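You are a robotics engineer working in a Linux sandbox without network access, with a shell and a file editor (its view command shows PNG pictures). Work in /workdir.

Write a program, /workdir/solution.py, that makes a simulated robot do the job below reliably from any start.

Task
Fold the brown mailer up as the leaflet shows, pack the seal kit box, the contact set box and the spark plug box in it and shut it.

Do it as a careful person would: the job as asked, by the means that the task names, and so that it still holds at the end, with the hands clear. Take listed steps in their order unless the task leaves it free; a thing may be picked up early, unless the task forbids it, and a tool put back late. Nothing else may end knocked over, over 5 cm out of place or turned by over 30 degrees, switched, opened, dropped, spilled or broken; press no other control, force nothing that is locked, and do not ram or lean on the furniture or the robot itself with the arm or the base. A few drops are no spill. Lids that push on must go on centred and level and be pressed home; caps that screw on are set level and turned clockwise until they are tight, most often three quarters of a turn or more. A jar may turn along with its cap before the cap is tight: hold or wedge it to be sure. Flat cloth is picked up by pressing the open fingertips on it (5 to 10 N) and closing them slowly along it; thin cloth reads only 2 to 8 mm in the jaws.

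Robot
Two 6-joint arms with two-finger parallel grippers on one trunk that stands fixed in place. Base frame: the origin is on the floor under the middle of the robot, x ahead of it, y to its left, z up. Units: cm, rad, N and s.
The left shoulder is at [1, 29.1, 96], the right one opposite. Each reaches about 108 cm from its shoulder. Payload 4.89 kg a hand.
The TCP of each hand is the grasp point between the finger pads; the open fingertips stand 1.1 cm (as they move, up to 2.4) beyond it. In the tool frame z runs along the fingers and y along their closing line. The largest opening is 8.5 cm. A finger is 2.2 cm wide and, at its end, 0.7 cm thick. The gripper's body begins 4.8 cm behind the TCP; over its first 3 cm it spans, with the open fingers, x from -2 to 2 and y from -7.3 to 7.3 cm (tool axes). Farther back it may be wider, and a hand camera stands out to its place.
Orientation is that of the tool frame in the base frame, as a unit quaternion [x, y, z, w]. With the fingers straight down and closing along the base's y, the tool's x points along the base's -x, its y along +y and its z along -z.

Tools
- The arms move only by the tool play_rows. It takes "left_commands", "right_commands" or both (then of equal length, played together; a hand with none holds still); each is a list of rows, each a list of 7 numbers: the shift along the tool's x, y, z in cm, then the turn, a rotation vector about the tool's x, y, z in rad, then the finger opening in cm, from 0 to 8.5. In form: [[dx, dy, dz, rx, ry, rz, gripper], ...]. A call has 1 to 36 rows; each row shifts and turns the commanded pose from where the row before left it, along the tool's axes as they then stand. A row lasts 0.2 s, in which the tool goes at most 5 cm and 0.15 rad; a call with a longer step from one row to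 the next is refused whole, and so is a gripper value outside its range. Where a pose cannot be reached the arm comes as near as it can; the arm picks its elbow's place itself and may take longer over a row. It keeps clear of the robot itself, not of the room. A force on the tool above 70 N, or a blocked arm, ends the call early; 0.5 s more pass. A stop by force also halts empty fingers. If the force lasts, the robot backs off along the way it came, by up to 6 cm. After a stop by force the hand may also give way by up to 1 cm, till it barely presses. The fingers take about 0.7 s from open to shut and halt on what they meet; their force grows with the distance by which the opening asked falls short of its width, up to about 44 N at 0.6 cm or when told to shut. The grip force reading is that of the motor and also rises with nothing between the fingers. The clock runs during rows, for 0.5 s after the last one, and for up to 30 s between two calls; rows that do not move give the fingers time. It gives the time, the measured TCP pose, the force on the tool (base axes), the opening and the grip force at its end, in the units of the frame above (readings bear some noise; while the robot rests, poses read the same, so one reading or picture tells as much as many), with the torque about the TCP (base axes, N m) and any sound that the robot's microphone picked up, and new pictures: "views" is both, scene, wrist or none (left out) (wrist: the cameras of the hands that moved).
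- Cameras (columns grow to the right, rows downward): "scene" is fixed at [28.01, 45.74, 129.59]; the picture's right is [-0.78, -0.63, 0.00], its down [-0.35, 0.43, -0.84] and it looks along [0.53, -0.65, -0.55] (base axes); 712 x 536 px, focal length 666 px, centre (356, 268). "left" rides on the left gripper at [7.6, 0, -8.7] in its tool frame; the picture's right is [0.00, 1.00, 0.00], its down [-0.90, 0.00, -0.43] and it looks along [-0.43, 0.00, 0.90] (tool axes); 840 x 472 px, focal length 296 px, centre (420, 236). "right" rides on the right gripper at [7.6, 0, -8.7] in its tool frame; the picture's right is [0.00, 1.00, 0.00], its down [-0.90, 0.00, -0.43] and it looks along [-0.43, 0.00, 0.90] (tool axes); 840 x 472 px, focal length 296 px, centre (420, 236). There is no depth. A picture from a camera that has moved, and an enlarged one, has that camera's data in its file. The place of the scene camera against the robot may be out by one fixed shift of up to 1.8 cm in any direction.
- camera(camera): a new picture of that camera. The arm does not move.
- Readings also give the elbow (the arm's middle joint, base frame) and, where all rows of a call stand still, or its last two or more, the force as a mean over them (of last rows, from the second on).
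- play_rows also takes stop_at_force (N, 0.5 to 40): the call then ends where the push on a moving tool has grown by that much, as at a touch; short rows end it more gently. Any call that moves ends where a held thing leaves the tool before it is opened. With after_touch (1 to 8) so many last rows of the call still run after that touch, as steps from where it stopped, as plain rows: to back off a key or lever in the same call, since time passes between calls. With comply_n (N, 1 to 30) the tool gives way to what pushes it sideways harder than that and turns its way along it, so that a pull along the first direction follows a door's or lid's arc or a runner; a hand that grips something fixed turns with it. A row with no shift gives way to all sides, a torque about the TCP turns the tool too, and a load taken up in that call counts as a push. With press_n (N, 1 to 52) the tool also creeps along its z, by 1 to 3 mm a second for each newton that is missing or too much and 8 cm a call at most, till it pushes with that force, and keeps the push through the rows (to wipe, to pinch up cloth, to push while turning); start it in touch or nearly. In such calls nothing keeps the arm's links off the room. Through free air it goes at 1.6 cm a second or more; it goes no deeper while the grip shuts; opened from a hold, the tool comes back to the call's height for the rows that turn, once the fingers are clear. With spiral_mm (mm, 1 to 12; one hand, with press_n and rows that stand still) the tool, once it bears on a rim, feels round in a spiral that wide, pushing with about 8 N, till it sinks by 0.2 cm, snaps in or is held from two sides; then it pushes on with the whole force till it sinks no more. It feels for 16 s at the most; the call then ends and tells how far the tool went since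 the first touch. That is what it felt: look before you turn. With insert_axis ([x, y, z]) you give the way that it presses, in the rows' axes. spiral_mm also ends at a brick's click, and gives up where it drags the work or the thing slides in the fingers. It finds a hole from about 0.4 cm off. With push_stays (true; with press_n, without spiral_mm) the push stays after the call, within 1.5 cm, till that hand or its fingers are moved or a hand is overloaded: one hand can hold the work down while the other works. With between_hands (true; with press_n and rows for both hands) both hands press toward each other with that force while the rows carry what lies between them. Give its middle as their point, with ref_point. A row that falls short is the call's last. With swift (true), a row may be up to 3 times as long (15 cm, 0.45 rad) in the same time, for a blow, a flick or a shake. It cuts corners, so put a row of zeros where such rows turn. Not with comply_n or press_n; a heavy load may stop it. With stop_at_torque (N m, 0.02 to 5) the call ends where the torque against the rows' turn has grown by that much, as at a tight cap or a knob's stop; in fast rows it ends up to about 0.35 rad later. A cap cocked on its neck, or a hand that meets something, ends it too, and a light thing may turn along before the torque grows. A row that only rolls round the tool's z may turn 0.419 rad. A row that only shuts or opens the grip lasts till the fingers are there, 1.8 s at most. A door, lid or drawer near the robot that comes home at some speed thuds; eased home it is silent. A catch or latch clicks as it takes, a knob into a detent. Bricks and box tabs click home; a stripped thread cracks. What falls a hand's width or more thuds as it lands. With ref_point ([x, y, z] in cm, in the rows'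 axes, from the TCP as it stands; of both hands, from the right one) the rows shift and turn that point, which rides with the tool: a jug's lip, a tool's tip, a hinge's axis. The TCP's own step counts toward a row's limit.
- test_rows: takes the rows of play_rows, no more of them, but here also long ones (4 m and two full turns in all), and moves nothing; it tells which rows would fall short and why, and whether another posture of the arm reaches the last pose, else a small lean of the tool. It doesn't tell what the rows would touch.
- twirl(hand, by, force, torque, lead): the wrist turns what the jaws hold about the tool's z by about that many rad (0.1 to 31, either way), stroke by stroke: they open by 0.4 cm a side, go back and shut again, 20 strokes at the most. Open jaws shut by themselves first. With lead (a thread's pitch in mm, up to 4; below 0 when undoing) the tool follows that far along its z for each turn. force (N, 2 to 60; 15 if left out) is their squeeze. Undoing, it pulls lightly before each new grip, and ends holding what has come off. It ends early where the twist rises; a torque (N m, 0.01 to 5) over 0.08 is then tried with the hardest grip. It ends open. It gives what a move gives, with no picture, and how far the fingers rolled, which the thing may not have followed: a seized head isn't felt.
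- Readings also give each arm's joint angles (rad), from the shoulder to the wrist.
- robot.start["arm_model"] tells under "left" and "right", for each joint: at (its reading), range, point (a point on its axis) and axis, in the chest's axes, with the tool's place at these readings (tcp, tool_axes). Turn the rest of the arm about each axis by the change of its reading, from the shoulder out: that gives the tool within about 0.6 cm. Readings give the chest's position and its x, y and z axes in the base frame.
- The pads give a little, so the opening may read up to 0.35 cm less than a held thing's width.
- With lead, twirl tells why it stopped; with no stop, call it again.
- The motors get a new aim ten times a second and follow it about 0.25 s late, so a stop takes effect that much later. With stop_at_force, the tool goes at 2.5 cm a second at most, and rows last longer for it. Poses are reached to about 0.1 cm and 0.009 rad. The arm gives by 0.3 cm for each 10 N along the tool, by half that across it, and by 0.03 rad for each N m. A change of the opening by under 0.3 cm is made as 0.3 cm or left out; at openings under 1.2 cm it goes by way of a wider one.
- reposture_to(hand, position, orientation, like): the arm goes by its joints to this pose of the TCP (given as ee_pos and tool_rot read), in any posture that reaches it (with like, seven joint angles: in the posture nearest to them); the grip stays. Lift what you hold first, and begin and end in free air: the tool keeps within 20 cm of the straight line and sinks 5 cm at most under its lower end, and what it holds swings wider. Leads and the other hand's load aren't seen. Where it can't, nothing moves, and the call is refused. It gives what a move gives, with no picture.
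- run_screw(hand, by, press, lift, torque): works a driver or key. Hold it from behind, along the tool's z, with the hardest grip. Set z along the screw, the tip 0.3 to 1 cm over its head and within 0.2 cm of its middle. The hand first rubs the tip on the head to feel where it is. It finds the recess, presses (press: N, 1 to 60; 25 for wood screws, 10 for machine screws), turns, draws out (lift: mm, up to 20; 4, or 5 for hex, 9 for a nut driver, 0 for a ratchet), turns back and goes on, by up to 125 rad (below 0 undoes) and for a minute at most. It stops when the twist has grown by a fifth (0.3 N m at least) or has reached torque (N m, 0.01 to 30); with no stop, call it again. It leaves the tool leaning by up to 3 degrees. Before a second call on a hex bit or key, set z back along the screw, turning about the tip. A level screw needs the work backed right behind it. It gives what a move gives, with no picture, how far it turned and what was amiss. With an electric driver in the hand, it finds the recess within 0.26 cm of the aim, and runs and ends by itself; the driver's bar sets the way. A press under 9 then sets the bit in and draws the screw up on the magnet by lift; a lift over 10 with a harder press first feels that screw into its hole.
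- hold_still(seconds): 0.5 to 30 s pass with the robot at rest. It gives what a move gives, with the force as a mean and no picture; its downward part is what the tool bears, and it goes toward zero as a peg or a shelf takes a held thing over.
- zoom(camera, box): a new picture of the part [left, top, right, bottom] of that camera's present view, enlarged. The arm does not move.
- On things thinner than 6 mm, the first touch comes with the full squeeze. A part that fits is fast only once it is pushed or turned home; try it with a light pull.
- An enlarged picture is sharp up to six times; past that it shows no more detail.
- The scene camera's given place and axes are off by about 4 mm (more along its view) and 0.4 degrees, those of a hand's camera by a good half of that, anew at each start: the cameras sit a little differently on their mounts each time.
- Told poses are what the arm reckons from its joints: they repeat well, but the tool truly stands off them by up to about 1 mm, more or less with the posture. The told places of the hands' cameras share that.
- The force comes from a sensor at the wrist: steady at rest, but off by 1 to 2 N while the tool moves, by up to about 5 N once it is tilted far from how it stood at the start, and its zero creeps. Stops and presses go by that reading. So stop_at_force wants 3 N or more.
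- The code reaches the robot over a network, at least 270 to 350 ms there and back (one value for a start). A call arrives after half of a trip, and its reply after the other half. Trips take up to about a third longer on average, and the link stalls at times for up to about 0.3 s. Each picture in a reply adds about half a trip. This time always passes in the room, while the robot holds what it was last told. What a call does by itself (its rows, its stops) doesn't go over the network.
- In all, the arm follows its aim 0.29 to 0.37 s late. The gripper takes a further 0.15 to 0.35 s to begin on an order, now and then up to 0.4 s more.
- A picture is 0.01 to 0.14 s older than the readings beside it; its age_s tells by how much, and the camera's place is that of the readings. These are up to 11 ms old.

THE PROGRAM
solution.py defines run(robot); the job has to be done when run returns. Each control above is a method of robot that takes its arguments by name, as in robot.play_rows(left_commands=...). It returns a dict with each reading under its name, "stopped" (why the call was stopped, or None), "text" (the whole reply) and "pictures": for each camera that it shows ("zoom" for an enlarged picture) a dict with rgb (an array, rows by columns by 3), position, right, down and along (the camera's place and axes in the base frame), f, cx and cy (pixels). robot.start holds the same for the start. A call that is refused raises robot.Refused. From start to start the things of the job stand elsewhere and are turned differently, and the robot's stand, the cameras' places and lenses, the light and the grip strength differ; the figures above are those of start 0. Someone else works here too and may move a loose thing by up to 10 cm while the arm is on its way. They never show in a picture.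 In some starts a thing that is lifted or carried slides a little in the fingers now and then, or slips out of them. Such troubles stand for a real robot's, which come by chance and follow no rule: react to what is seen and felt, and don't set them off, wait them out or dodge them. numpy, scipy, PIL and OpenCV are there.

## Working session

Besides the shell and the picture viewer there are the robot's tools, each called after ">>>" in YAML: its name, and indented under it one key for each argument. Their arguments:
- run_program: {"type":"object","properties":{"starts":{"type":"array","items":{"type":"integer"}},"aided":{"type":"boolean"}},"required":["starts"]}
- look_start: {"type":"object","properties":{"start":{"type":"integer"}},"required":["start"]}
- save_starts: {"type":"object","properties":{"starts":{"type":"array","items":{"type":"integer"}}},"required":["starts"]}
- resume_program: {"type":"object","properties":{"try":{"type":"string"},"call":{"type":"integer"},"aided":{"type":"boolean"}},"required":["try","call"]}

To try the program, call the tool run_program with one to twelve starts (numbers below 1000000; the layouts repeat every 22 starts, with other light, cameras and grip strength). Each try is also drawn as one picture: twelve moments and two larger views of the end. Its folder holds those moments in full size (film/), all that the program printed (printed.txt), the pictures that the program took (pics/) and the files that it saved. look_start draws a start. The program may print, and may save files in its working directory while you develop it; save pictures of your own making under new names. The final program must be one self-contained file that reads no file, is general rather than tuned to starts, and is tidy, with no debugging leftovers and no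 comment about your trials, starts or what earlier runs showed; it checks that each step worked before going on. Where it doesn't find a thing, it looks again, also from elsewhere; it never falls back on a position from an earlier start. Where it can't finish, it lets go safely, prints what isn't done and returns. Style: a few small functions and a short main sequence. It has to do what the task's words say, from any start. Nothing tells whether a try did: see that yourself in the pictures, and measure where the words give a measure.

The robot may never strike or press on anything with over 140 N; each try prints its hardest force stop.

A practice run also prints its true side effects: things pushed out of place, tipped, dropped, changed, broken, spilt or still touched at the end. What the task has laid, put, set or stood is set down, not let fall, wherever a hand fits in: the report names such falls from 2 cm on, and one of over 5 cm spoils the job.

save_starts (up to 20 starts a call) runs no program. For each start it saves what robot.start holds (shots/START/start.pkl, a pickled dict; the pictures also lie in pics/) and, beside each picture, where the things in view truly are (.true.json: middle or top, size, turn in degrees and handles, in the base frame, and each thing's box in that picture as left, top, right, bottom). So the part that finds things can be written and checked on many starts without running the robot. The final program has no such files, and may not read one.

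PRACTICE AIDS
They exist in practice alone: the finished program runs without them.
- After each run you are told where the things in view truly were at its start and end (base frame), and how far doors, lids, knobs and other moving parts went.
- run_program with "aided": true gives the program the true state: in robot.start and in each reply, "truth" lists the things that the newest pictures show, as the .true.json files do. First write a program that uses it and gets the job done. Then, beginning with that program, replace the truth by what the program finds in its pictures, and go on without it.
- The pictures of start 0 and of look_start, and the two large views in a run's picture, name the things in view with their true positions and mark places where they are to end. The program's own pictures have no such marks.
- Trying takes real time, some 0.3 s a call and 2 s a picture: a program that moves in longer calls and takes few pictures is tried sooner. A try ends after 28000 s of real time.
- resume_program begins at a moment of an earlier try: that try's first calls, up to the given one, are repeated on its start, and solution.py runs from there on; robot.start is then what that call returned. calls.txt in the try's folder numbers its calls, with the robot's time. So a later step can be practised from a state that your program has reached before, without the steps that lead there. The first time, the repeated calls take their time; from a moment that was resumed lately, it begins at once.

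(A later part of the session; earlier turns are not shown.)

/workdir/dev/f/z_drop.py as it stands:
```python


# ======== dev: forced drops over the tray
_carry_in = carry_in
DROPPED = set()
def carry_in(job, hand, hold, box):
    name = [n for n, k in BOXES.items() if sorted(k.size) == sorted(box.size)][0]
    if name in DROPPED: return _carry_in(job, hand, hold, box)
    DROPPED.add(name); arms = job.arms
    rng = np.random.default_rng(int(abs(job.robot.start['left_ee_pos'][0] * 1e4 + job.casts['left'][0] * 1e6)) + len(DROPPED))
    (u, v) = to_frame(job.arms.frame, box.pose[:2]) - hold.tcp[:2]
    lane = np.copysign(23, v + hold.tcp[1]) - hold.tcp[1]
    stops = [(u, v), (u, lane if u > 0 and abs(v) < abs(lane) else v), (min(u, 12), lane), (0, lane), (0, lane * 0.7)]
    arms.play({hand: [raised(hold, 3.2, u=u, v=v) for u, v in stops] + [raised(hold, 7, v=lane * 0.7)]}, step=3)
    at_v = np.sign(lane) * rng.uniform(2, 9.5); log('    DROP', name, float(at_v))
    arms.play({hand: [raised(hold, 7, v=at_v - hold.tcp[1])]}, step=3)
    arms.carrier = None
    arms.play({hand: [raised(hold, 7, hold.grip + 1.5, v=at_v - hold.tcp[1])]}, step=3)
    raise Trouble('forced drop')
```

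```bash
cd /workdir
for s in 222 224 227; do echo "== $s"; sed -n '/DROP/,$p' runs/044_start$s/log.txt | grep -E "DROP|BOX|put_right|PRINT|shut_lid:(28|30)|lid=[5-9]" | sed -e 's/ L F\[[^]]*\]//; s/ R F\[[^]]*\]//; s/stopped in row.*/STOP/; s/ box//' | cut -c1-125 | head -34; done
```

```text
== 222
    DROP seal kit -2.82
PRINT pack thees: forced drop
    BOX seal kit [62.66,-2.86,179.44]  true [62.5,-3.0,75.2,180.0]
195 put_right:8 t455 L [0.7,-2.9,8.2] F[1,0,1] 
196 put_right:9 t461 L [0.8,-2.9,2.1] F[0,-1,1] STOP
197 put_right:11 t463 L [0.4,-5.0,2.1] F[1,3,4] 
198 put_right:12 t466 L [0.4,-5.1,10.1] F[0,0,0] 
    BOX seal kit [62.29,-4.78,-0.28]  true [62.1,-4.8,75.2,-180.0]
    BOX contact set [78.97,-34.21,-9.72]  true [79.0,-34.3,74.9,170.0]
    DROP contact set -8.47
PRINT pack thees: forced drop
    BOX contact set [64.19,-10.87,4.76]  true [62.8,-7.8,78.0,179.0]
    BOX contact set [63.86,-7.33,-2.72] SIDE true [62.8,-7.8,78.0,179.0]
PRINT pack thees: the contact set box has fallen into the mailer
    BOX contact set [64.3,-10.88,4.23]  true [62.8,-7.8,78.0,179.0]
    BOX contact set [63.8,-7.33,-2.54] SIDE true [62.8,-7.8,78.0,179.0]
PRINT pack thees: the contact set box has fallen into the mailer
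    BOX contact set [64.24,-10.85,4.08]  true [62.8,-7.8,78.0,179.0]
    BOX contact set [63.84,-7.37,-2.45] SIDE true [62.8,-7.8,78.0,179.0]
PRINT pack thees: the contact set box has fallen into the mailer
    BOX contact set [64.24,-10.86,5.02]  true [62.8,-7.8,78.0,179.0]
    BOX contact set [63.83,-7.31,-2.53] SIDE true [62.8,-7.8,78.0,179.0]
PRINT pack thees: the contact set box has fallen into the mailer
    BOX contact set [64.25,-10.89,184.34]  true [62.8,-7.8,78.0,179.0]
    BOX contact set [63.83,-7.32,177.45] SIDE true [62.8,-7.8,78.0,179.0]
PRINT pack thees: the contact set box has fallen into the mailer
    BOX contact set [64.26,-10.87,185.19]  true [62.8,-7.8,78.0,179.0]
    BOX contact set [63.8,-7.32,-2.15] SIDE true [62.8,-7.8,78.0,179.0]
PRINT pack thees: the contact set box has fallen into the mailer
    BOX contact set [64.32,-10.86,183.48]  true [62.8,-7.8,78.0,179.0]
    BOX contact set [63.8,-7.37,-2.75] SIDE true [62.8,-7.8,78.0,179.0]
PRINT pack thees: the contact set box has fallen into the mailer
    BOX contact set [64.15,-10.79,4.67]  true [62.8,-7.8,78.0,179.0]
    BOX contact set [63.83,-7.38,-2.45] SIDE true [62.8,-7.8,78.0,179.0]
== 224
    DROP seal kit -5.56
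PRINT pack thees: forced drop
    BOX seal kit [66.82,-3.23,6.0]  true [66.6,-3.2,75.2,-174.0]
    BOX contact set [90.8,-30.84,0.93]  true [90.7,-30.9,74.9,-180.0]
    DROP contact set -4.06
PRINT pack thees: forced drop
    BOX seal kit [67.05,-1.76,170.53]  true [66.6,-3.2,75.2,-175.0]
    BOX contact set [67.81,-0.26,0.73]  true [66.9,-1.6,77.0,179.0]
    BOX seal kit None  true [66.6,-3.2,75.2,-175.0]
    BOX contact set [67.9,-1.8,-1.17]  true [66.9,-1.6,77.0,179.0]
224 put_right:8 t545 L [1.5,-4.3,8.0] F[0,0,0] 
225 put_right:9 t550 L [1.6,-4.2,3.9] F[1,0,1] STOP
226 put_right:11 t556 L [0.4,5.3,3.7] F[1,0,0] 
227 put_right:12 t558 L [0.4,5.3,9.9] F[1,1,0] 
    BOX seal kit [67.06,-3.18,5.74]  true [66.6,-3.3,75.2,-175.0]
    BOX contact set [67.6,1.29,7.19]  true [66.9,0.9,76.1,-175.0]
    BOX seal kit [67.02,-3.17,186.7]  true [66.6,-3.3,75.2,-175.0]
    BOX contact set [67.6,1.31,186.95]  true [66.9,0.9,76.1,-175.0]
237 put_right:8 t574 L [1.3,-1.2,7.9] F[0,0,0] 
238 put_right:9 t580 L [1.4,-1.2,3.2] F[0,1,0] STOP
239 put_right:11 t584 L [0.3,5.5,3.0] F[0,0,-1] 
240 put_right:12 t586 L [0.3,5.5,10.0] F[1,0,0] 
    BOX seal kit [67.05,-3.24,185.97]  true [66.6,-3.4,75.2,-175.0]
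    BOX contact set [67.63,1.24,186.85]  true [67.0,0.9,76.1,-175.0]
    BOX seal kit [67.02,-3.23,6.25]  true [66.6,-3.4,75.2,-175.0]
    BOX contact set [67.58,1.25,186.34]  true [67.0,0.9,76.1,-175.0]
250 put_right:8 t602 L [1.2,-1.1,8.0] F[0,0,0] 
251 put_right:9 t607 L [1.2,-1.1,3.1] F[0,1,2] STOP
252 put_right:11 t612 L [0.4,5.4,2.9] F[0,0,0] 
253 put_right:12 t613 L [0.3,5.4,10.0] F[1,0,-1] 
    BOX seal kit [67.05,-3.3,6.27]  true [66.6,-3.4,75.2,-175.0]
    BOX contact set [67.64,1.24,7.11]  true [67.0,0.9,76.0,-175.0]
    BOX seal kit [67.04,-3.28,6.42]  true [66.6,-3.4,75.2,-175.0]
    BOX contact set [67.59,1.21,186.57]  true [67.0,0.9,76.0,-175.0]
== 227
    DROP seal kit -6.73
PRINT pack thees: forced drop
    BOX seal kit [63.08,-2.98,2.35]  true [63.1,-2.7,75.2,1.0]
197 put_right:8 t475 L [0.9,-7.3,8.2] F[-2,0,0] 
198 put_right:9 t481 L [0.9,-7.3,2.2] F[-1,-1,2] STOP
199 put_right:11 t484 L [0.5,-5.2,2.2] F[-1,-4,5] 
200 put_right:12 t485 L [0.4,-5.1,10.1] F[-2,-1,0] 
    BOX seal kit [62.7,-0.72,179.39]  true [62.6,-0.7,75.2,0.0]
    BOX contact set [92.46,-20.79,96.75]  true [92.5,-20.6,74.9,-83.0]
    DROP contact set -6.29
PRINT pack thees: forced drop
    BOX contact set [63.82,-5.22,-1.54]  true [62.9,-2.5,77.0,180.0]
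    BOX contact set [63.89,-3.21,180.2]  true [62.9,-2.5,77.0,180.0]
    BOX seal kit [63.11,-0.91,-0.03]  true [62.6,-0.8,75.2,0.0]
224 put_right:8 t533 L [1.7,-7.5,8.1] F[-2,-1,0] 
225 put_right:9 t538 L [1.7,-7.4,4.0] F[-1,-1,1] STOP
226 put_right:11 t544 L [0.5,5.3,3.9] F[-1,-2,3] 
227 put_right:12 t546 L [0.4,5.3,10.2] F[-1,-1,0] 
    BOX contact set [62.35,11.01,-0.15]  true [61.6,10.1,77.0,180.0]
    BOX seal kit None  true [61.5,10.7,75.2,0.0]
    BOX contact set [62.37,12.48,179.79]  true [61.6,10.1,77.0,180.0]
    BOX contact set [62.36,11.03,180.13]  true [61.6,10.1,77.0,180.0]
    BOX seal kit None  true [61.5,10.7,75.2,0.0]
237 put_right:8 t562 L [0.4,6.9,8.1] F[-1,1,1] 
238 put_right:9 t567 L [0.3,6.9,4.0] F[-1,1,2] STOP
239 put_right:11 t569 L [0.5,5.4,4.1] F[-2,3,9] 
240 put_right:12 t571 L [0.4,5.4,10.1] F[-1,1,0] 
    BOX contact set [62.46,9.87,180.27]  true [61.7,9.1,77.0,-180.0]
    BOX seal kit None  true [61.5,10.6,75.2,0.0]
    BOX contact set [62.53,11.5,178.83]  true [61.7,9.1,77.0,-180.0]
    BOX spark plug [84.06,36.69,180.06]  true [84.2,36.5,75.1,-180.0]
    DROP spark plug 5.84
PRINT pack thees: forced drop
    BOX spark plug [62.95,7.47,-6.3]  true [61.8,9.3,79.0,176.0]
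```

```bash
cd /workdir/dev; ls; ls f; cat mkf.sh; wc -l f/*.py; cat f/a_model.py
```

```text
e1.py
e10.py
e11.py
e12.py
e13.py
e2.py
e3.py
e4.py
e5.py
e6.py
e7.py
e8.py
e9.py
f
f_bak040
fake.py
fk2.py
hand.py
lg.sh
lib0.py
lib1.py
mk.sh
mkf.sh
mkres.py
mont.py
ops.py
ops2.py
ops3.py
ops4.py
opt.py
opt2.py
ov.py
pm.py
rect.py
tb.py
te.py
tops.py
tv.py
vl.py
a_model.py
b_arms.py
c_vision.py
d_fold.py
e_pack.py
f_lid.py
g_main.py
z_drop.py
z_log.py
z_res.py
z_state.py
z_truth.py
#!/bin/sh
cd /workdir/dev/f; cat a_model.py b_arms.py c_vision.py d_fold.py e_pack.py f_lid.py g_main.py "$@" > /workdir/solution.py
  162 f/a_model.py
  120 f/b_arms.py
  275 f/c_vision.py
  197 f/d_fold.py
  281 f/e_pack.py
   88 f/f_lid.py
  183 f/g_main.py
   19 f/z_drop.py
   94 f/z_log.py
   16 f/z_res.py
   27 f/z_state.py
   28 f/z_truth.py
 1490 total
"""Fold the mailer blank up, pack the three small boxes in it and shut it.

Lengths are in cm and angles in degrees. Most moves are given in the mailer's frame: its origin is on the table
under the middle of the mailer's base, u runs toward the lid, v to the left and z up. Folded card springs back, so
every crease is folded well past the angle at which it is to stay.
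"""
import re
from collections import namedtuple
from contextlib import suppress
from itertools import product

import cv2
import numpy as np
from scipy.spatial.transform import Rotation

HANDS = {"left": 1, "right": -1}
TABLE = 74.0        # height of the table top, as a first guess: the hands feel for it
BOARD = 0.3         # thickness of the card


class Trouble(Exception):
    """A step has gone wrong and has to be looked at again."""


# ---------------------------------------------------------------- geometry

def vec(*numbers):
    return np.array(numbers, float)


def sin(angle):
    return np.sin(np.radians(angle))


def cos(angle):
    return np.cos(np.radians(angle))


def wrap(angle, period=360):
    return (angle + period / 2) % period - period / 2


def blend(x, xs, *columns):
    """Each column of values, interpolated at x."""
    return [float(np.interp(x, xs, column)) for column in columns]


def turn(axis, angle):
    return cv2.Rodrigues(vec(*axis) * np.radians(angle))[0]


def yawed(angle):
    return turn((0, 0, 1), angle)


def to_room(frame, points):
    """Points on the table, given in a frame (x, y, yaw), in the robot's base frame."""
    return np.asarray(points, float) @ yawed(frame[2])[:2, :2].T + frame[:2]


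def to_frame(frame, points):
    return (np.asarray(points, float) - frame[:2]) @ yawed(frame[2])[:2, :2]


def panels():
    """The blank's panels: name -> (parent, point on the crease, way out from the crease, outline when flat)."""
    def both(half):
        return half + [(u, -v) for u, v in reversed(half)]

    table = {"base": (None, None, None, both([(-5.65, 9.82), (5.65, 9.82)])),
             "front": ("base", (-5.65, 0), (-1, 0), both([(-11.4, 9.5), (-5.65, 9.5)])),
             "back": ("base", (5.65, 0), (1, 0), both([(5.65, 9.5), (11.4, 9.5)])),
             "lid": ("back", (11.4, 0), (1, 0), both([(11.4, 8.7), (22.4, 8.7)])),
             "tuck": ("lid", (22.4, 0), (1, 0), both([(22.4, 8.3), (25.6, 8.3), (26.9, 7.8), (27.6, 6.4)]))}
    ear = [(5.9, 9.5), (5.9, 14.75), (9.7, 14.75), (11.1, 12.2), (11.1, 9.5)]
    wing = [(11.6, 8.7), (12.6, 10.9), (14.8, 12.75), (16.6, 13.62), (20, 13.62), (21.8, 8.7)]
    for side, end in ((1, ""), (-1, "_r")):
        for name, parent, outline in (("front_ear", "front", [(-u, v) for u, v in ear]),
                                      ("back_ear", "back", ear),
                                      ("wing", "lid", wing),
                                      ("outer", "base", [(-5.8, 9.82), (5.8, 9.82), (5.8, 15.65), (-5.8, 15.65)]),
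                                      ("top", "outer" + end, [(-5.6, 15.65), (5.6, 15.65), (5.6, 16.3), (-5.6, 16.3)]),
                                      ("inner", "top" + end, [(-5.4, 16.3), (5.4, 16.3), (5.1, 22.05), (-5.1, 22.05)])):
            table[name + end] = (parent, (0, side * outline[0][1]), (0, side), [(u, side * v) for u, v in outline])
    return table


PANELS = panels()


def panel_pose(name, folds):
    """Rotation and shift that take a panel's middle plane from the flat blank to its place at these fold angles."""
    parent, crease, out, _ = PANELS[name]
    if parent is None:
        return np.eye(3), vec(0, 0, BOARD / 2)
    rot, shift = panel_pose(parent, folds)
    fold, crease = turn((out[1], -out[0], 0), folds.get(name, 0)), vec(*crease, 0)
    return rot @ fold, shift + rot @ (crease - fold @ crease)


def outside(name, u, v, **folds):
    """The place of a point on a panel's outer face, and the panel's axes (the third one points inward)."""
    rot, shift = panel_pose(name, folds)
    return rot @ vec(u, v, -BOARD / 2) + shift, rot


def sided(name, side):
    return name if side > 0 else name + "_r"


# ---------------------------------------------------------------- waypoints

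Way = namedtuple("Way", "tcp rot grip rows")
TIP = np.array([(x, y * half, z) for x in (-1.07, 1.07) for y in (-1, 1) for half, z in ((0.42, 0), (0.7, -0.4))])
FLANK = (-1.07, 0, 0)       # the edge of the shut fingertips on the side away from the camera


def tool(lean_u=0, lean_v=0, spin=0):
    """Fingers down, the hand leaning toward +u and +v. At spin 0 the jaws shut along v, the camera on the -u side."""
    return turn((-lean_v, lean_u, 0), 1) @ yawed(spin) @ np.diag([-1.0, 1, -1])


def finger_length(grip):
    """How far the fingertips stand beyond the TCP at this opening."""
    return float(np.interp(grip, [0, 2, 4.5, 6.5, 8.5], [2.36, 2.39, 2.16, 1.75, 1.08]))


def at(point, rot, grip=0, rows=1, spot=(0, 0, 0)):
    """The middle of the fingertips, or a spot given from there in the tool's axes, at this point."""
    return Way(vec(*point) - rot @ (vec(*spot) + vec(0, 0, finger_length(grip))), rot, grip, rows)


def against(point, normal, rot, gap=0, rows=1):
    """The shut fingertips just touching the plane that has this point and normal."""
    return at(point + normal * (gap - (TIP @ rot.T @ normal).min()), rot, rows=rows)


def onto(u, v, z, rot, rows=1):
    """The lowest corner of the shut fingertips at this height."""
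    return against(vec(u, v, z), vec(0, 0, 1), rot, rows=rows)


def touch(name, u, v, rot, gap=0, rows=1, **folds):
    """The shut fingertips on the outer face of a panel."""
    point, axes = outside(name, u, v, **folds)
    return against(point, -axes[:, 2], rot, gap, rows)


def press(u, v, rot, depth=1.2, height=BOARD):
    """Come down on the card and hold it: the arm gives, so that 1.2 cm too deep is about 20 N."""
    return [onto(u, v, height + 0.8, rot), onto(u, v, height, rot, 2), onto(u - 0.12 * depth, v, height - depth, rot, 2)]


def raised(way, height, grip=None, u=0, v=0):
    return way._replace(tcp=way.tcp + vec(u, v, height), grip=way.grip if grip is None else grip)


def mirrored(ways):
    flip = np.diag([1.0, -1, 1])
    return [way._replace(tcp=flip @ way.tcp, rot=flip @ way.rot @ flip) for way in ways]
```

```bash
cd /workdir/dev; cat f/b_arms.py; cat f/e_pack.py
```

```text
# ---------------------------------------------------------------- the arms

ROOM = vec(0, 0, 0)


def between(start, ways, step, swing):
    """One waypoint for each row, on the way from start through these waypoints."""
    stations = [start]
    for way in ways:
        place, rot = stations[-1][:2]
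        shift, twist = way.tcp - place, Rotation.from_matrix(rot.T @ way.rot).as_rotvec()
        count = int(max(way.rows, np.ceil(max(np.linalg.norm(shift) / step, np.linalg.norm(twist) / swing) - 1e-6)))
        stations += [Way(place + shift * part, rot @ Rotation.from_rotvec(twist * part).as_matrix(), way.grip, 1)
                     for part in np.arange(1, count + 1) / count]
    return stations[1:]


def row(start, end):
    twist = Rotation.from_matrix(start.rot.T @ end.rot).as_rotvec()
    return [float(x) for x in (*(start.rot.T @ (end.tcp - start.tcp)), *twist, end.grip)]


class Arms:
    """Plays waypoints on both arms. A frame is (x, y, yaw) on the table; the default one is the mailer's."""

    def __init__(self, robot):
        self.robot, self.reply = robot, robot.start
        self.frame = vec(0, 0, 0)
        self.table = {hand: TABLE for hand in HANDS}
        self.aim = {hand: Way(*self.reading(hand), float(np.clip(self.width(hand), 0, 8.5)), 1) for hand in HANDS}
        self.clicks, self.carrier = 0, None

    def reading(self, hand):
        return vec(*self.reply[hand + "_ee_pos"]), Rotation.from_quat(self.reply[hand + "_tool_rot"]).as_matrix()

    def width(self, hand):
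        return self.reply[hand + "_gripper_width"]

    def holds(self, hand):
        return self.width(hand) > max(1.5, self.aim[hand].grip + 0.05) and self.reply[hand + "_gripper_force"] > 1.5

    def here(self, hand):
        """The hand's aim, as a waypoint in the frame ROOM."""
        return raised(self.aim[hand], -self.table[hand])

    def catch_up(self):
        """Where a free hand rests away from its aim, as after a stop, take its reading as the aim."""
        for hand, aim in self.aim.items():
            place, rot = self.reading(hand)
            moved = np.linalg.norm(place - aim.tcp) > 0.13
            turned = Rotation.from_matrix(aim.rot.T @ rot).magnitude() > 0.015
            self.aim[hand] = aim._replace(tcp=place if moved else aim.tcp, rot=rot if turned else aim.rot)

    def send(self, paths, feel):
        call = {"stop_at_force": feel} if feel else {}
        for hand, path in paths.items():
            call[hand + "_commands"] = [row(start, end) for start, end in zip([self.aim[hand]] + path, path)]
        self.reply = self.robot.play_rows(views="none", **call)
        self.aim.update({hand: path[-1] for hand, path in paths.items()})
        self.clicks += sum(line.count("click") for line in self.reply["text"].splitlines() if "heard" in line)
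        return self.reply["stopped"]

    def follow(self, ways, step, swing, feel):
        """Play {hand: waypoints in the robot's base frame}. With feel (N), tell whether the hand met something."""
        paths = {hand: between(self.aim[hand], path, step, swing) for hand, path in ways.items()}
        count = max(len(path) for path in paths.values())
        paths = {hand: path + path[-1:] * (count - len(path)) for hand, path in paths.items()}
        for first in range(0, count, 36):
            stopped = self.send({hand: path[first:first + 36] for hand, path in paths.items()}, feel)
            if not stopped:
                continue
            rest = {hand: [aim] for hand, aim in self.aim.items()}
            self.catch_up()
            if feel and "force" in stopped:
                return True
            if self.carrier or "left the tool" not in stopped:
                raise Trouble(stopped)
            # Card that bore on the open jaws has come free. That is no mishap, but it has halted both hands.
            done = first + int((re.findall(r"row (\d+)", stopped) or [1])[0])
            rest.update({hand: path[min(done, count - 1):] for hand, path in paths.items()})
            return self.follow(rest, step * 1.01, swing * 1.01, feel)
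        for hand in paths:
            if np.linalg.norm(self.reading(hand)[0] - self.aim[hand].tcp) > 2.5:
                self.aim[hand] = Way(*self.reading(hand), self.aim[hand].grip, 1)
                raise Trouble(f"the {hand} hand fell short of its aim")
        return False

    def play(self, ways, frame=None, step=4.0, swing=0.14, feel=None):
        """Play {hand: waypoints in the frame}, at most step cm and swing rad a row."""
        x, y, yaw = self.frame if frame is None else frame
        axes = yawed(yaw)
        return self.follow({hand: [way._replace(tcp=vec(x, y, self.table[hand]) + axes @ way.tcp, rot=axes @ way.rot)
                                   for way in path] for hand, path in ways.items() if path}, step, swing, feel)

    def move(self, lead=(), aide=(), side=1, **options):
        """Waypoints for the left hand (lead) and the right one (aide); on side -1, their mirror image."""
        ways = {"left": lead, "right": aide} if side > 0 else {"left": mirrored(aide), "right": mirrored(lead)}
        return self.play(ways, **options)

    def both(self, ways, **options):
        return self.move(ways, mirrored(ways), **options)

    def let_go(self):
        """Set down what is carried, ease any grip and draw both hands back along their fingers and up."""
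        carrier, self.carrier = self.carrier, None
        with suppress(Trouble):
            if carrier and self.holds(carrier):
                here = self.here(carrier)
                self.play({carrier: [raised(here, 2.5 - here.tcp[2])]}, ROOM, step=0.4, feel=4)
        ways = {hand: self.here(hand)._replace(grip=min(self.width(hand) + 1.5, 8.5) * (self.width(hand) > 0.2), rows=2)
                for hand in HANDS}
        with suppress(Trouble):
            self.play({hand: [way] for hand, way in ways.items()}, ROOM)
        for hand, way in ways.items():
            back = way.tcp - way.rot[:, 2] * np.clip(22 - way.tcp[2], 0, 9)
            ways[hand] = [way._replace(tcp=back, rows=4), way._replace(tcp=vec(*back[:2], max(back[2], 26)))]
        with suppress(Trouble):
            self.play(ways, ROOM)


# ---------------------------------------------------------------- the small boxes

SHOULDER = {"left": vec(6, 42), "right": vec(6, -42)}
REACH = 88.5        # how far from the shoulder an upright hand works with ease
SQUEEZE = 0.25      # how far the jaws are told to shut past a carton's width
FOREARM = 26.6      # from the wrist to the fingertips
MIDDLE = 0.4        # the boxes' place along u, a little back from where the tuck comes in


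def distance(hand, point):
    return float(np.linalg.norm(point[:2] - SHOULDER[hand]))


def nearest_hand(point):
    return min(HANDS, key=lambda hand: distance(hand, point))


def grip_plan(box, hand):
    """How to take a box: its width across the jaws, the hand's heading and its leans along and across the box."""
    out = box.pose[:2] - SHOULDER[hand]
    bearing = np.degrees(np.arctan2(out[1], out[0]))
    need = np.degrees(np.arcsin(np.clip((distance(hand, box.pose) - REACH) / FOREARM, 0, 1)))
    plans = []
    for width, yaw in ((box.size[1], box.pose[2]), (box.size[0], box.pose[2] + 90)):
        skew = wrap(yaw - bearing, 180)
        across = np.clip(need * sin(skew), -7, 7)
        along = (need - across * sin(skew)) / max(cos(skew), 0.2)
        if width < 6.5:
            plans.append((max(along, 30), width, bearing + skew, min(along, 36), across))
    return min(plans)[1:]


def in_tray(job, box):
    return job.tabs[-1] > 0 and np.all(np.abs(to_frame(job.arms.frame, box.pose[:2])) < (6, 9.5))


def grasp(box, hand):
    """The frame in which a box is gripped, the opening on the way there, the hold on it and one that keeps it level."""
    width, heading, along, across = grip_plan(box, hand)
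    hold, level = (at((0, 0, 0.55 + 1.07 * sin(along)), tool(-along, lean), width - SQUEEZE, 2) for lean in (across, 0))
    return vec(*box.pose[:2], heading), min(width + 2.4, 8.5), hold, level


def pick(job, name):
    """Look at a box from close by, grip it and lift it off. Returns the hand, its hold and the box."""
    arms, box = job.arms, job.find(name)
    hand = nearest_hand(box.pose)
    frame, opening, hold, level = grasp(box, hand)
    for _ in range(4):
        arms.play({hand: [raised(hold, np.clip(arms.here(hand).tcp[2] - 5, 9, 22), opening), raised(hold, 9, opening)]}, frame)
        box, hover = find_box([job.view(hand)], BOXES[name], job.edge), frame
        del job.boxes[name]
        job.expect(box, f"the {name} is not where it was")
        job.boxes[name] = box
        job.expect(not in_tray(job, box), f"the {name} has fallen into the mailer")
        frame, opening, hold, level = grasp(box, hand)
        if np.all(np.abs(frame - hover) < (1.5, 1.5, 15)):
            break
    arms.play({hand: [raised(hold, 3.5, opening)._replace(rows=4)]}, frame)
    job.expect(not arms.play({hand: [raised(hold, 0, opening)]}, frame, feel=8), f"a finger met the {name}")
    arms.play({hand: [hold]}, frame)
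    job.expect(arms.holds(hand), f"the {name} is not between the jaws")
    arms.carrier = hand
    arms.play({hand: [raised(hold, 3.5)]}, frame, step=2)
    return hand, level, box


def set_down(job, hand, hold, frame, play):
    """Lower a held box till it stands, and open the jaws by so much."""
    arms = job.arms
    arms.play({hand: [raised(hold, 1.6)._replace(rows=3)]}, frame, step=3)
    job.expect(arms.holds(hand), "the box has slipped from the jaws")
    arms.play({hand: [raised(hold, -0.3)]}, frame, step=0.3, feel=4)
    arms.carrier, here = None, arms.here(hand)._replace(grip=min(hold.grip + SQUEEZE + play, 8.5), rows=2)
    arms.play({hand: [here]}, ROOM)
    arms.play({hand: [raised(here, 3.2)._replace(rows=3)]}, ROOM)


def outline(box, margin=0.0):
    """Points round a box's foot, in the room."""
    half = np.array(box.size[:2]) / 2 + margin
    points = np.array([(a * half[0], b * half[1]) for a in (-1, 0, 1) for b in (-1, 0, 1)])
    return to_room(box.pose, points)


def in_the_way(points, start, goal):
    """Whether any of these points is where the blank passes from start to goal, or where the hands work there."""
    u, v = to_frame(goal, points).T
    from_lid = np.hypot(u - 8, np.maximum(np.abs(v) - 13.3, 0))
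    if np.any((np.abs(u) < 5) & (np.abs(v) < 41) | (u < 14) & (np.abs(v) < 25) | (from_lid < 11)):
        return True
    for frame in route(start, goal):
        u, v = to_frame(frame, points).T
        if np.any((np.abs(u) < 7.5) & (np.abs(v) < 24) | (u > -14) & (u < 29.5) & (np.abs(v) < np.where(u < 11, 19, 15))):
            return True
    return False


def free_spot(job, name, hand, goal):
    """The nearest place in easy reach where a box is out of the way and the open hand has room round it."""
    box, others = job.boxes[name], [b.pose[:2] for other, b in job.boxes.items() if other != name]
    spots = [vec(x, y, 0) for x in np.arange(job.edge + 8, 93, 1.5) for y in np.arange(-46, 46.1, 1.5)]
    ring = np.c_[cos(np.arange(12) * 30), sin(np.arange(12) * 30)]
    for spot in sorted(spots, key=lambda spot: np.linalg.norm(spot[:2] - box.pose[:2])):
        if (distance(hand, spot) < REACH - 2 and nearest_hand(spot) == hand
                and all(np.linalg.norm(spot[:2] - other) > 10 for other in others)
                and not in_the_way(to_room(spot, ring * (max(box.size) / 2 + 1.5)), job.arms.frame, goal)
                and job.bare(to_room(spot, np.r_[ring * 3, ring * 6.5]))):
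            return spot
    raise Trouble(f"no free place for the {name}")


def put_aside(job, name, goal):
    """Set a box down where it is in easy reach and out of the way."""
    box = job.find(name)
    spot = free_spot(job, name, nearest_hand(box.pose), goal)
    hand, hold, box = pick(job, name)
    job.arms.play({hand: [raised(hold, 3.5)]}, spot, step=3)
    set_down(job, hand, hold, spot, 1.6)
    job.boxes[name] = box._replace(pose=spot)


def too_far(box):
    return distance(nearest_hand(box.pose), box.pose) > REACH + 2.5


def carry_in(job, hand, hold, box):
    """Carry a box over the side wall to above its place: round the lid's wings, and low for as long as it can be."""
    arms, (u, v) = job.arms, to_frame(job.arms.frame, box.pose[:2]) - hold.tcp[:2]
    lane = np.copysign(23, v + hold.tcp[1]) - hold.tcp[1]
    stops = [(u, v), (u, lane if u > 0 and abs(v) < abs(lane) else v), (min(u, 12), lane), (0, lane), (0, lane * 0.7)]
    arms.play({hand: [raised(hold, 3.2, u=u, v=v) for u, v in stops] + [raised(hold, 7, v=lane * 0.7)]}, step=3)
    for _ in range(3):
        idle = mirrored([VIEW]) if hand == "left" else [VIEW]
        arms.play({other: [raised(hold, 7)] if other == hand else idle for other in HANDS}, step=3)
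        if job.in_place():
            return
        job.expect(job.see([job.view(other) for other in HANDS]), "the mailer can't be made out")


def stowed(job, name, box):
    """Whether a box leaves room for the tuck, the wings and, beside it, the fingers that bring the last box."""
    u, v = to_frame(job.arms.frame, outline(box)).T
    final = BOXES[name].final
    return in_tray(job, box) and u.min() > -5.1 and np.abs(v).max() < 8.5 and (abs(final) < 1 or np.min(v * np.sign(final)) > 2.1)


def look_in(job, hand, name):
    """Look into the mailer from close above, and note whether this box and the packed ones are stowed."""
    job.arms.play({hand: [at((-1, 0, 15), tool(), 6)]})
    views = {other: job.view(other) for other in HANDS}
    job.see(views.values())
    for other in {name, *job.packed}:
        job.packed.discard(other)
        box = job.boxes[other] = find_box([views[hand]], BOXES[other], job.edge) or job.boxes[other]
        if stowed(job, other, box):
            job.packed.add(other)


def put_in(job, name):
    """Set a box down in the mailer, where the hand has room, and push it over to its place."""
    arms, (_, _, put, final) = job.arms, BOXES[name]
    if too_far(job.find(name)):
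        put_aside(job, name, arms.frame)
        job.look()
    hand, hold, box = pick(job, name)
    hold = raised(hold, BOARD, u=MIDDLE, v=put)
    carry_in(job, hand, hold, box)
    set_down(job, hand, hold, arms.frame, 0.6)
    if final != put:
        push, half = np.sign(final - put), hold.grip / 2
        first, last = put - push * (half + 1.7), final - push * (half + 0.9)
        arms.play({hand: [at((MIDDLE, v, z), tool(), rows=rows)
                          for v, z, rows in ((first, 4, 6), (first, 0.9, 3), (last, 0.9, 6), (last - push, 1.5, 2))]})
    arms.play({hand: [at((0, put / 2, 10), tool(), arms.aim[hand].grip)]})
    look_in(job, hand, name)


def put_right(job, name):
    """Put the fingertips on a box that lies askew in the mailer, where the jaws have no room, and drag it to its place."""
    arms, hand, final = job.arms, nearest_hand(job.arms.frame), BOXES[name].final
    look_in(job, hand, name)
    if name in job.packed or not in_tray(job, job.boxes[name]):
        return
    u, v = np.clip(to_frame(arms.frame, job.boxes[name].pose[:2]), (-3.5, -7.6), (3.5, 7.6))
    rot = tool(0, -1.5 * v)
    arms.play({hand: [onto(u, v, 8, rot, 5)]})
    job.expect(arms.play({hand: [onto(u, v, 1.2, rot)]}, step=0.25, feel=3), f"the {name} is not where it was")
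    height = arms.here(hand).tcp[2] - onto(u, v, 0, rot).tcp[2] - 0.2
    arms.play({hand: [onto(u, v, height, rot, 2), onto(MIDDLE, final, height, rot, 4)]}, step=0.5)
    arms.play({hand: [onto(MIDDLE, final, 10, rot, 4)]})
    look_in(job, hand, name)


def pack_next(job):
    name = next(name for name in BOXES if name not in job.packed)
    (put_right if in_tray(job, job.find(name)) else put_in)(job, name)


# ---------------------------------------------------------------- laying the blank out

PIVOT = vec(4, 0)       # the point about which the blank sweeps the smallest circle
BACK_NOOK, FRONT_NOOK, TUCK_NOOK = (5.8, 14.75), (-5.8, 14.75), (22.4, 8.3)


def route(start, goal, count=12):
    """The blank's poses on its way: first it is shifted, then it is turned."""
    first, last = to_room(start, PIVOT), to_room(goal, PIVOT)
    stations = [(first + (last - first) * part, start[2]) for part in np.linspace(0, 1, 5)]
    stations += [(last, yaw) for yaw in np.linspace(start[2], goal[2], count + 1)[1:]]
    return [vec(*(pivot - to_room(vec(0, 0, yaw), PIVOT)), yaw) for pivot, yaw in stations]


def work_place(job):
    """Where the blank is to lie: square to the robot, where both arms can lean their hands all round it."""
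    x = max(62, job.edge + 8.4)
    if 10.2 < x - job.edge < 14:       # keep the lifting finger off the table's very edge
        x = job.edge + (10.2 if x - job.edge < 12 else 14)

    def bother(goal):
        crowd = sum(in_the_way(outline(box), job.arms.frame, goal) for box in map(job.find, BOXES))
        return crowd, abs(goal[1] - job.arms.frame[1])

    return min((vec(x, y, 0) for y in (-4, -2, 0, 2, 4)), key=bother)


def nook_plan(job, goal):
    """Two opposite inner corners of the outline by which the fingertips can take the blank toward the goal."""
    start, plans = job.arms.frame, []
    for limit in (60, 40, 25):
        yaw = start[2] - np.clip(wrap(start[2]), -limit, limit)
        frames = route(start, vec(*(to_room(goal, PIVOT) - to_room(vec(0, 0, yaw), PIVOT)), yaw), 6)
        for corner in (BACK_NOOK, TUCK_NOOK):
            for side in (1, -1):
                nooks = [vec(*corner) * (1, side), vec(*FRONT_NOOK) * (1, -side)]
                nooks.sort(key=lambda nook: -to_room(start, nook)[1])
                left, right = (np.array([to_room(frame, nook) for frame in frames]) for nook in nooks)
                reach = max(distance(hand, p) for hand, path in zip(HANDS, (left, right)) for p in path)
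                slack = min((left - right)[:, 1].min() - 14, REACH + 1 - reach,
                            min(left[:, 0].min(), right[:, 0].min()) - job.edge - 2.5)
                plans.append((slack > 0, limit if slack > 0 else 0, corner == BACK_NOOK and slack > 0, slack, nooks, frames))
    return max(plans, key=lambda plan: plan[:4])[4:]


def slide_blank(job, goal):
    """Stand a fingertip in each of two inner corners of the blank and slide it over the table."""
    arms = job.arms
    nooks, frames = nook_plan(job, goal)
    # The fingertips' narrow sides are square and their backs are bevelled; a bevel that turns the card rides up on it.
    square_to_u = (frames[-1][2] - frames[0][2]) * nooks[0].prod() >= 0
    spin, half = (0, vec(1.07, 0.62)) if square_to_u else (90, vec(0.62, 1.07))
    spin -= 180 * np.round((spin + (frames[0][2] + frames[-1][2]) / 2) / 180)

    def pin(nook, frame, play=0.12, z=-0.03, rows=1):
        spot = to_room(frame, nook + np.sign(nook) * (half + play))
        return at((*spot, z), tool(0, 0, frame[2] + spin), rows=rows)

    def pins(*stations):
        return {hand: [pin(nook, *station) for station in stations] for hand, nook in zip(HANDS, nooks)}

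    arms.play(pins((frames[0], 1.3, 12), (frames[0], 1.3, 5)), ROOM)
    job.expect(job.in_place(), "the mailer has been moved")
    arms.play(pins((frames[0], 1.3, 0.8), (frames[0], 1.3, -0.03, 3), (frames[0], 0.12, -0.03, 4)), ROOM)
    arms.play(pins(*[(frame,) for frame in frames[1:]]), ROOM, step=1.2, swing=0.06)
    arms.play(pins((frames[-1], 0.7, 0.05, 2), (frames[-1], 0.9, 10)), ROOM)
    arms.frame = frames[-1]


def feel_table(job):
    """Touch the blank with each hand, to learn the table's height as that hand reckons it."""
    arms, middle = job.arms, to_room(job.arms.frame, PIVOT - (3, 0))
    frame = vec(*middle, 0)
    arms.both([at((0, 13, 10), tool())], frame=frame)
    for hand, side in HANDS.items():
        arms.play({hand: [at((0, 6 * side, 2.5), tool())]}, frame)
        job.expect(arms.play({hand: [at((0, 6 * side, -3), tool())]}, frame, step=0.25, feel=4), "no table under the hand")
        arms.table[hand] = arms.reading(hand)[0][2] - finger_length(0) - BOARD
        arms.play({hand: [at((0, 6 * side, 3), tool(), rows=2), at((0, 13 * side, 10), tool())]}, frame)
    job.felt = True
```

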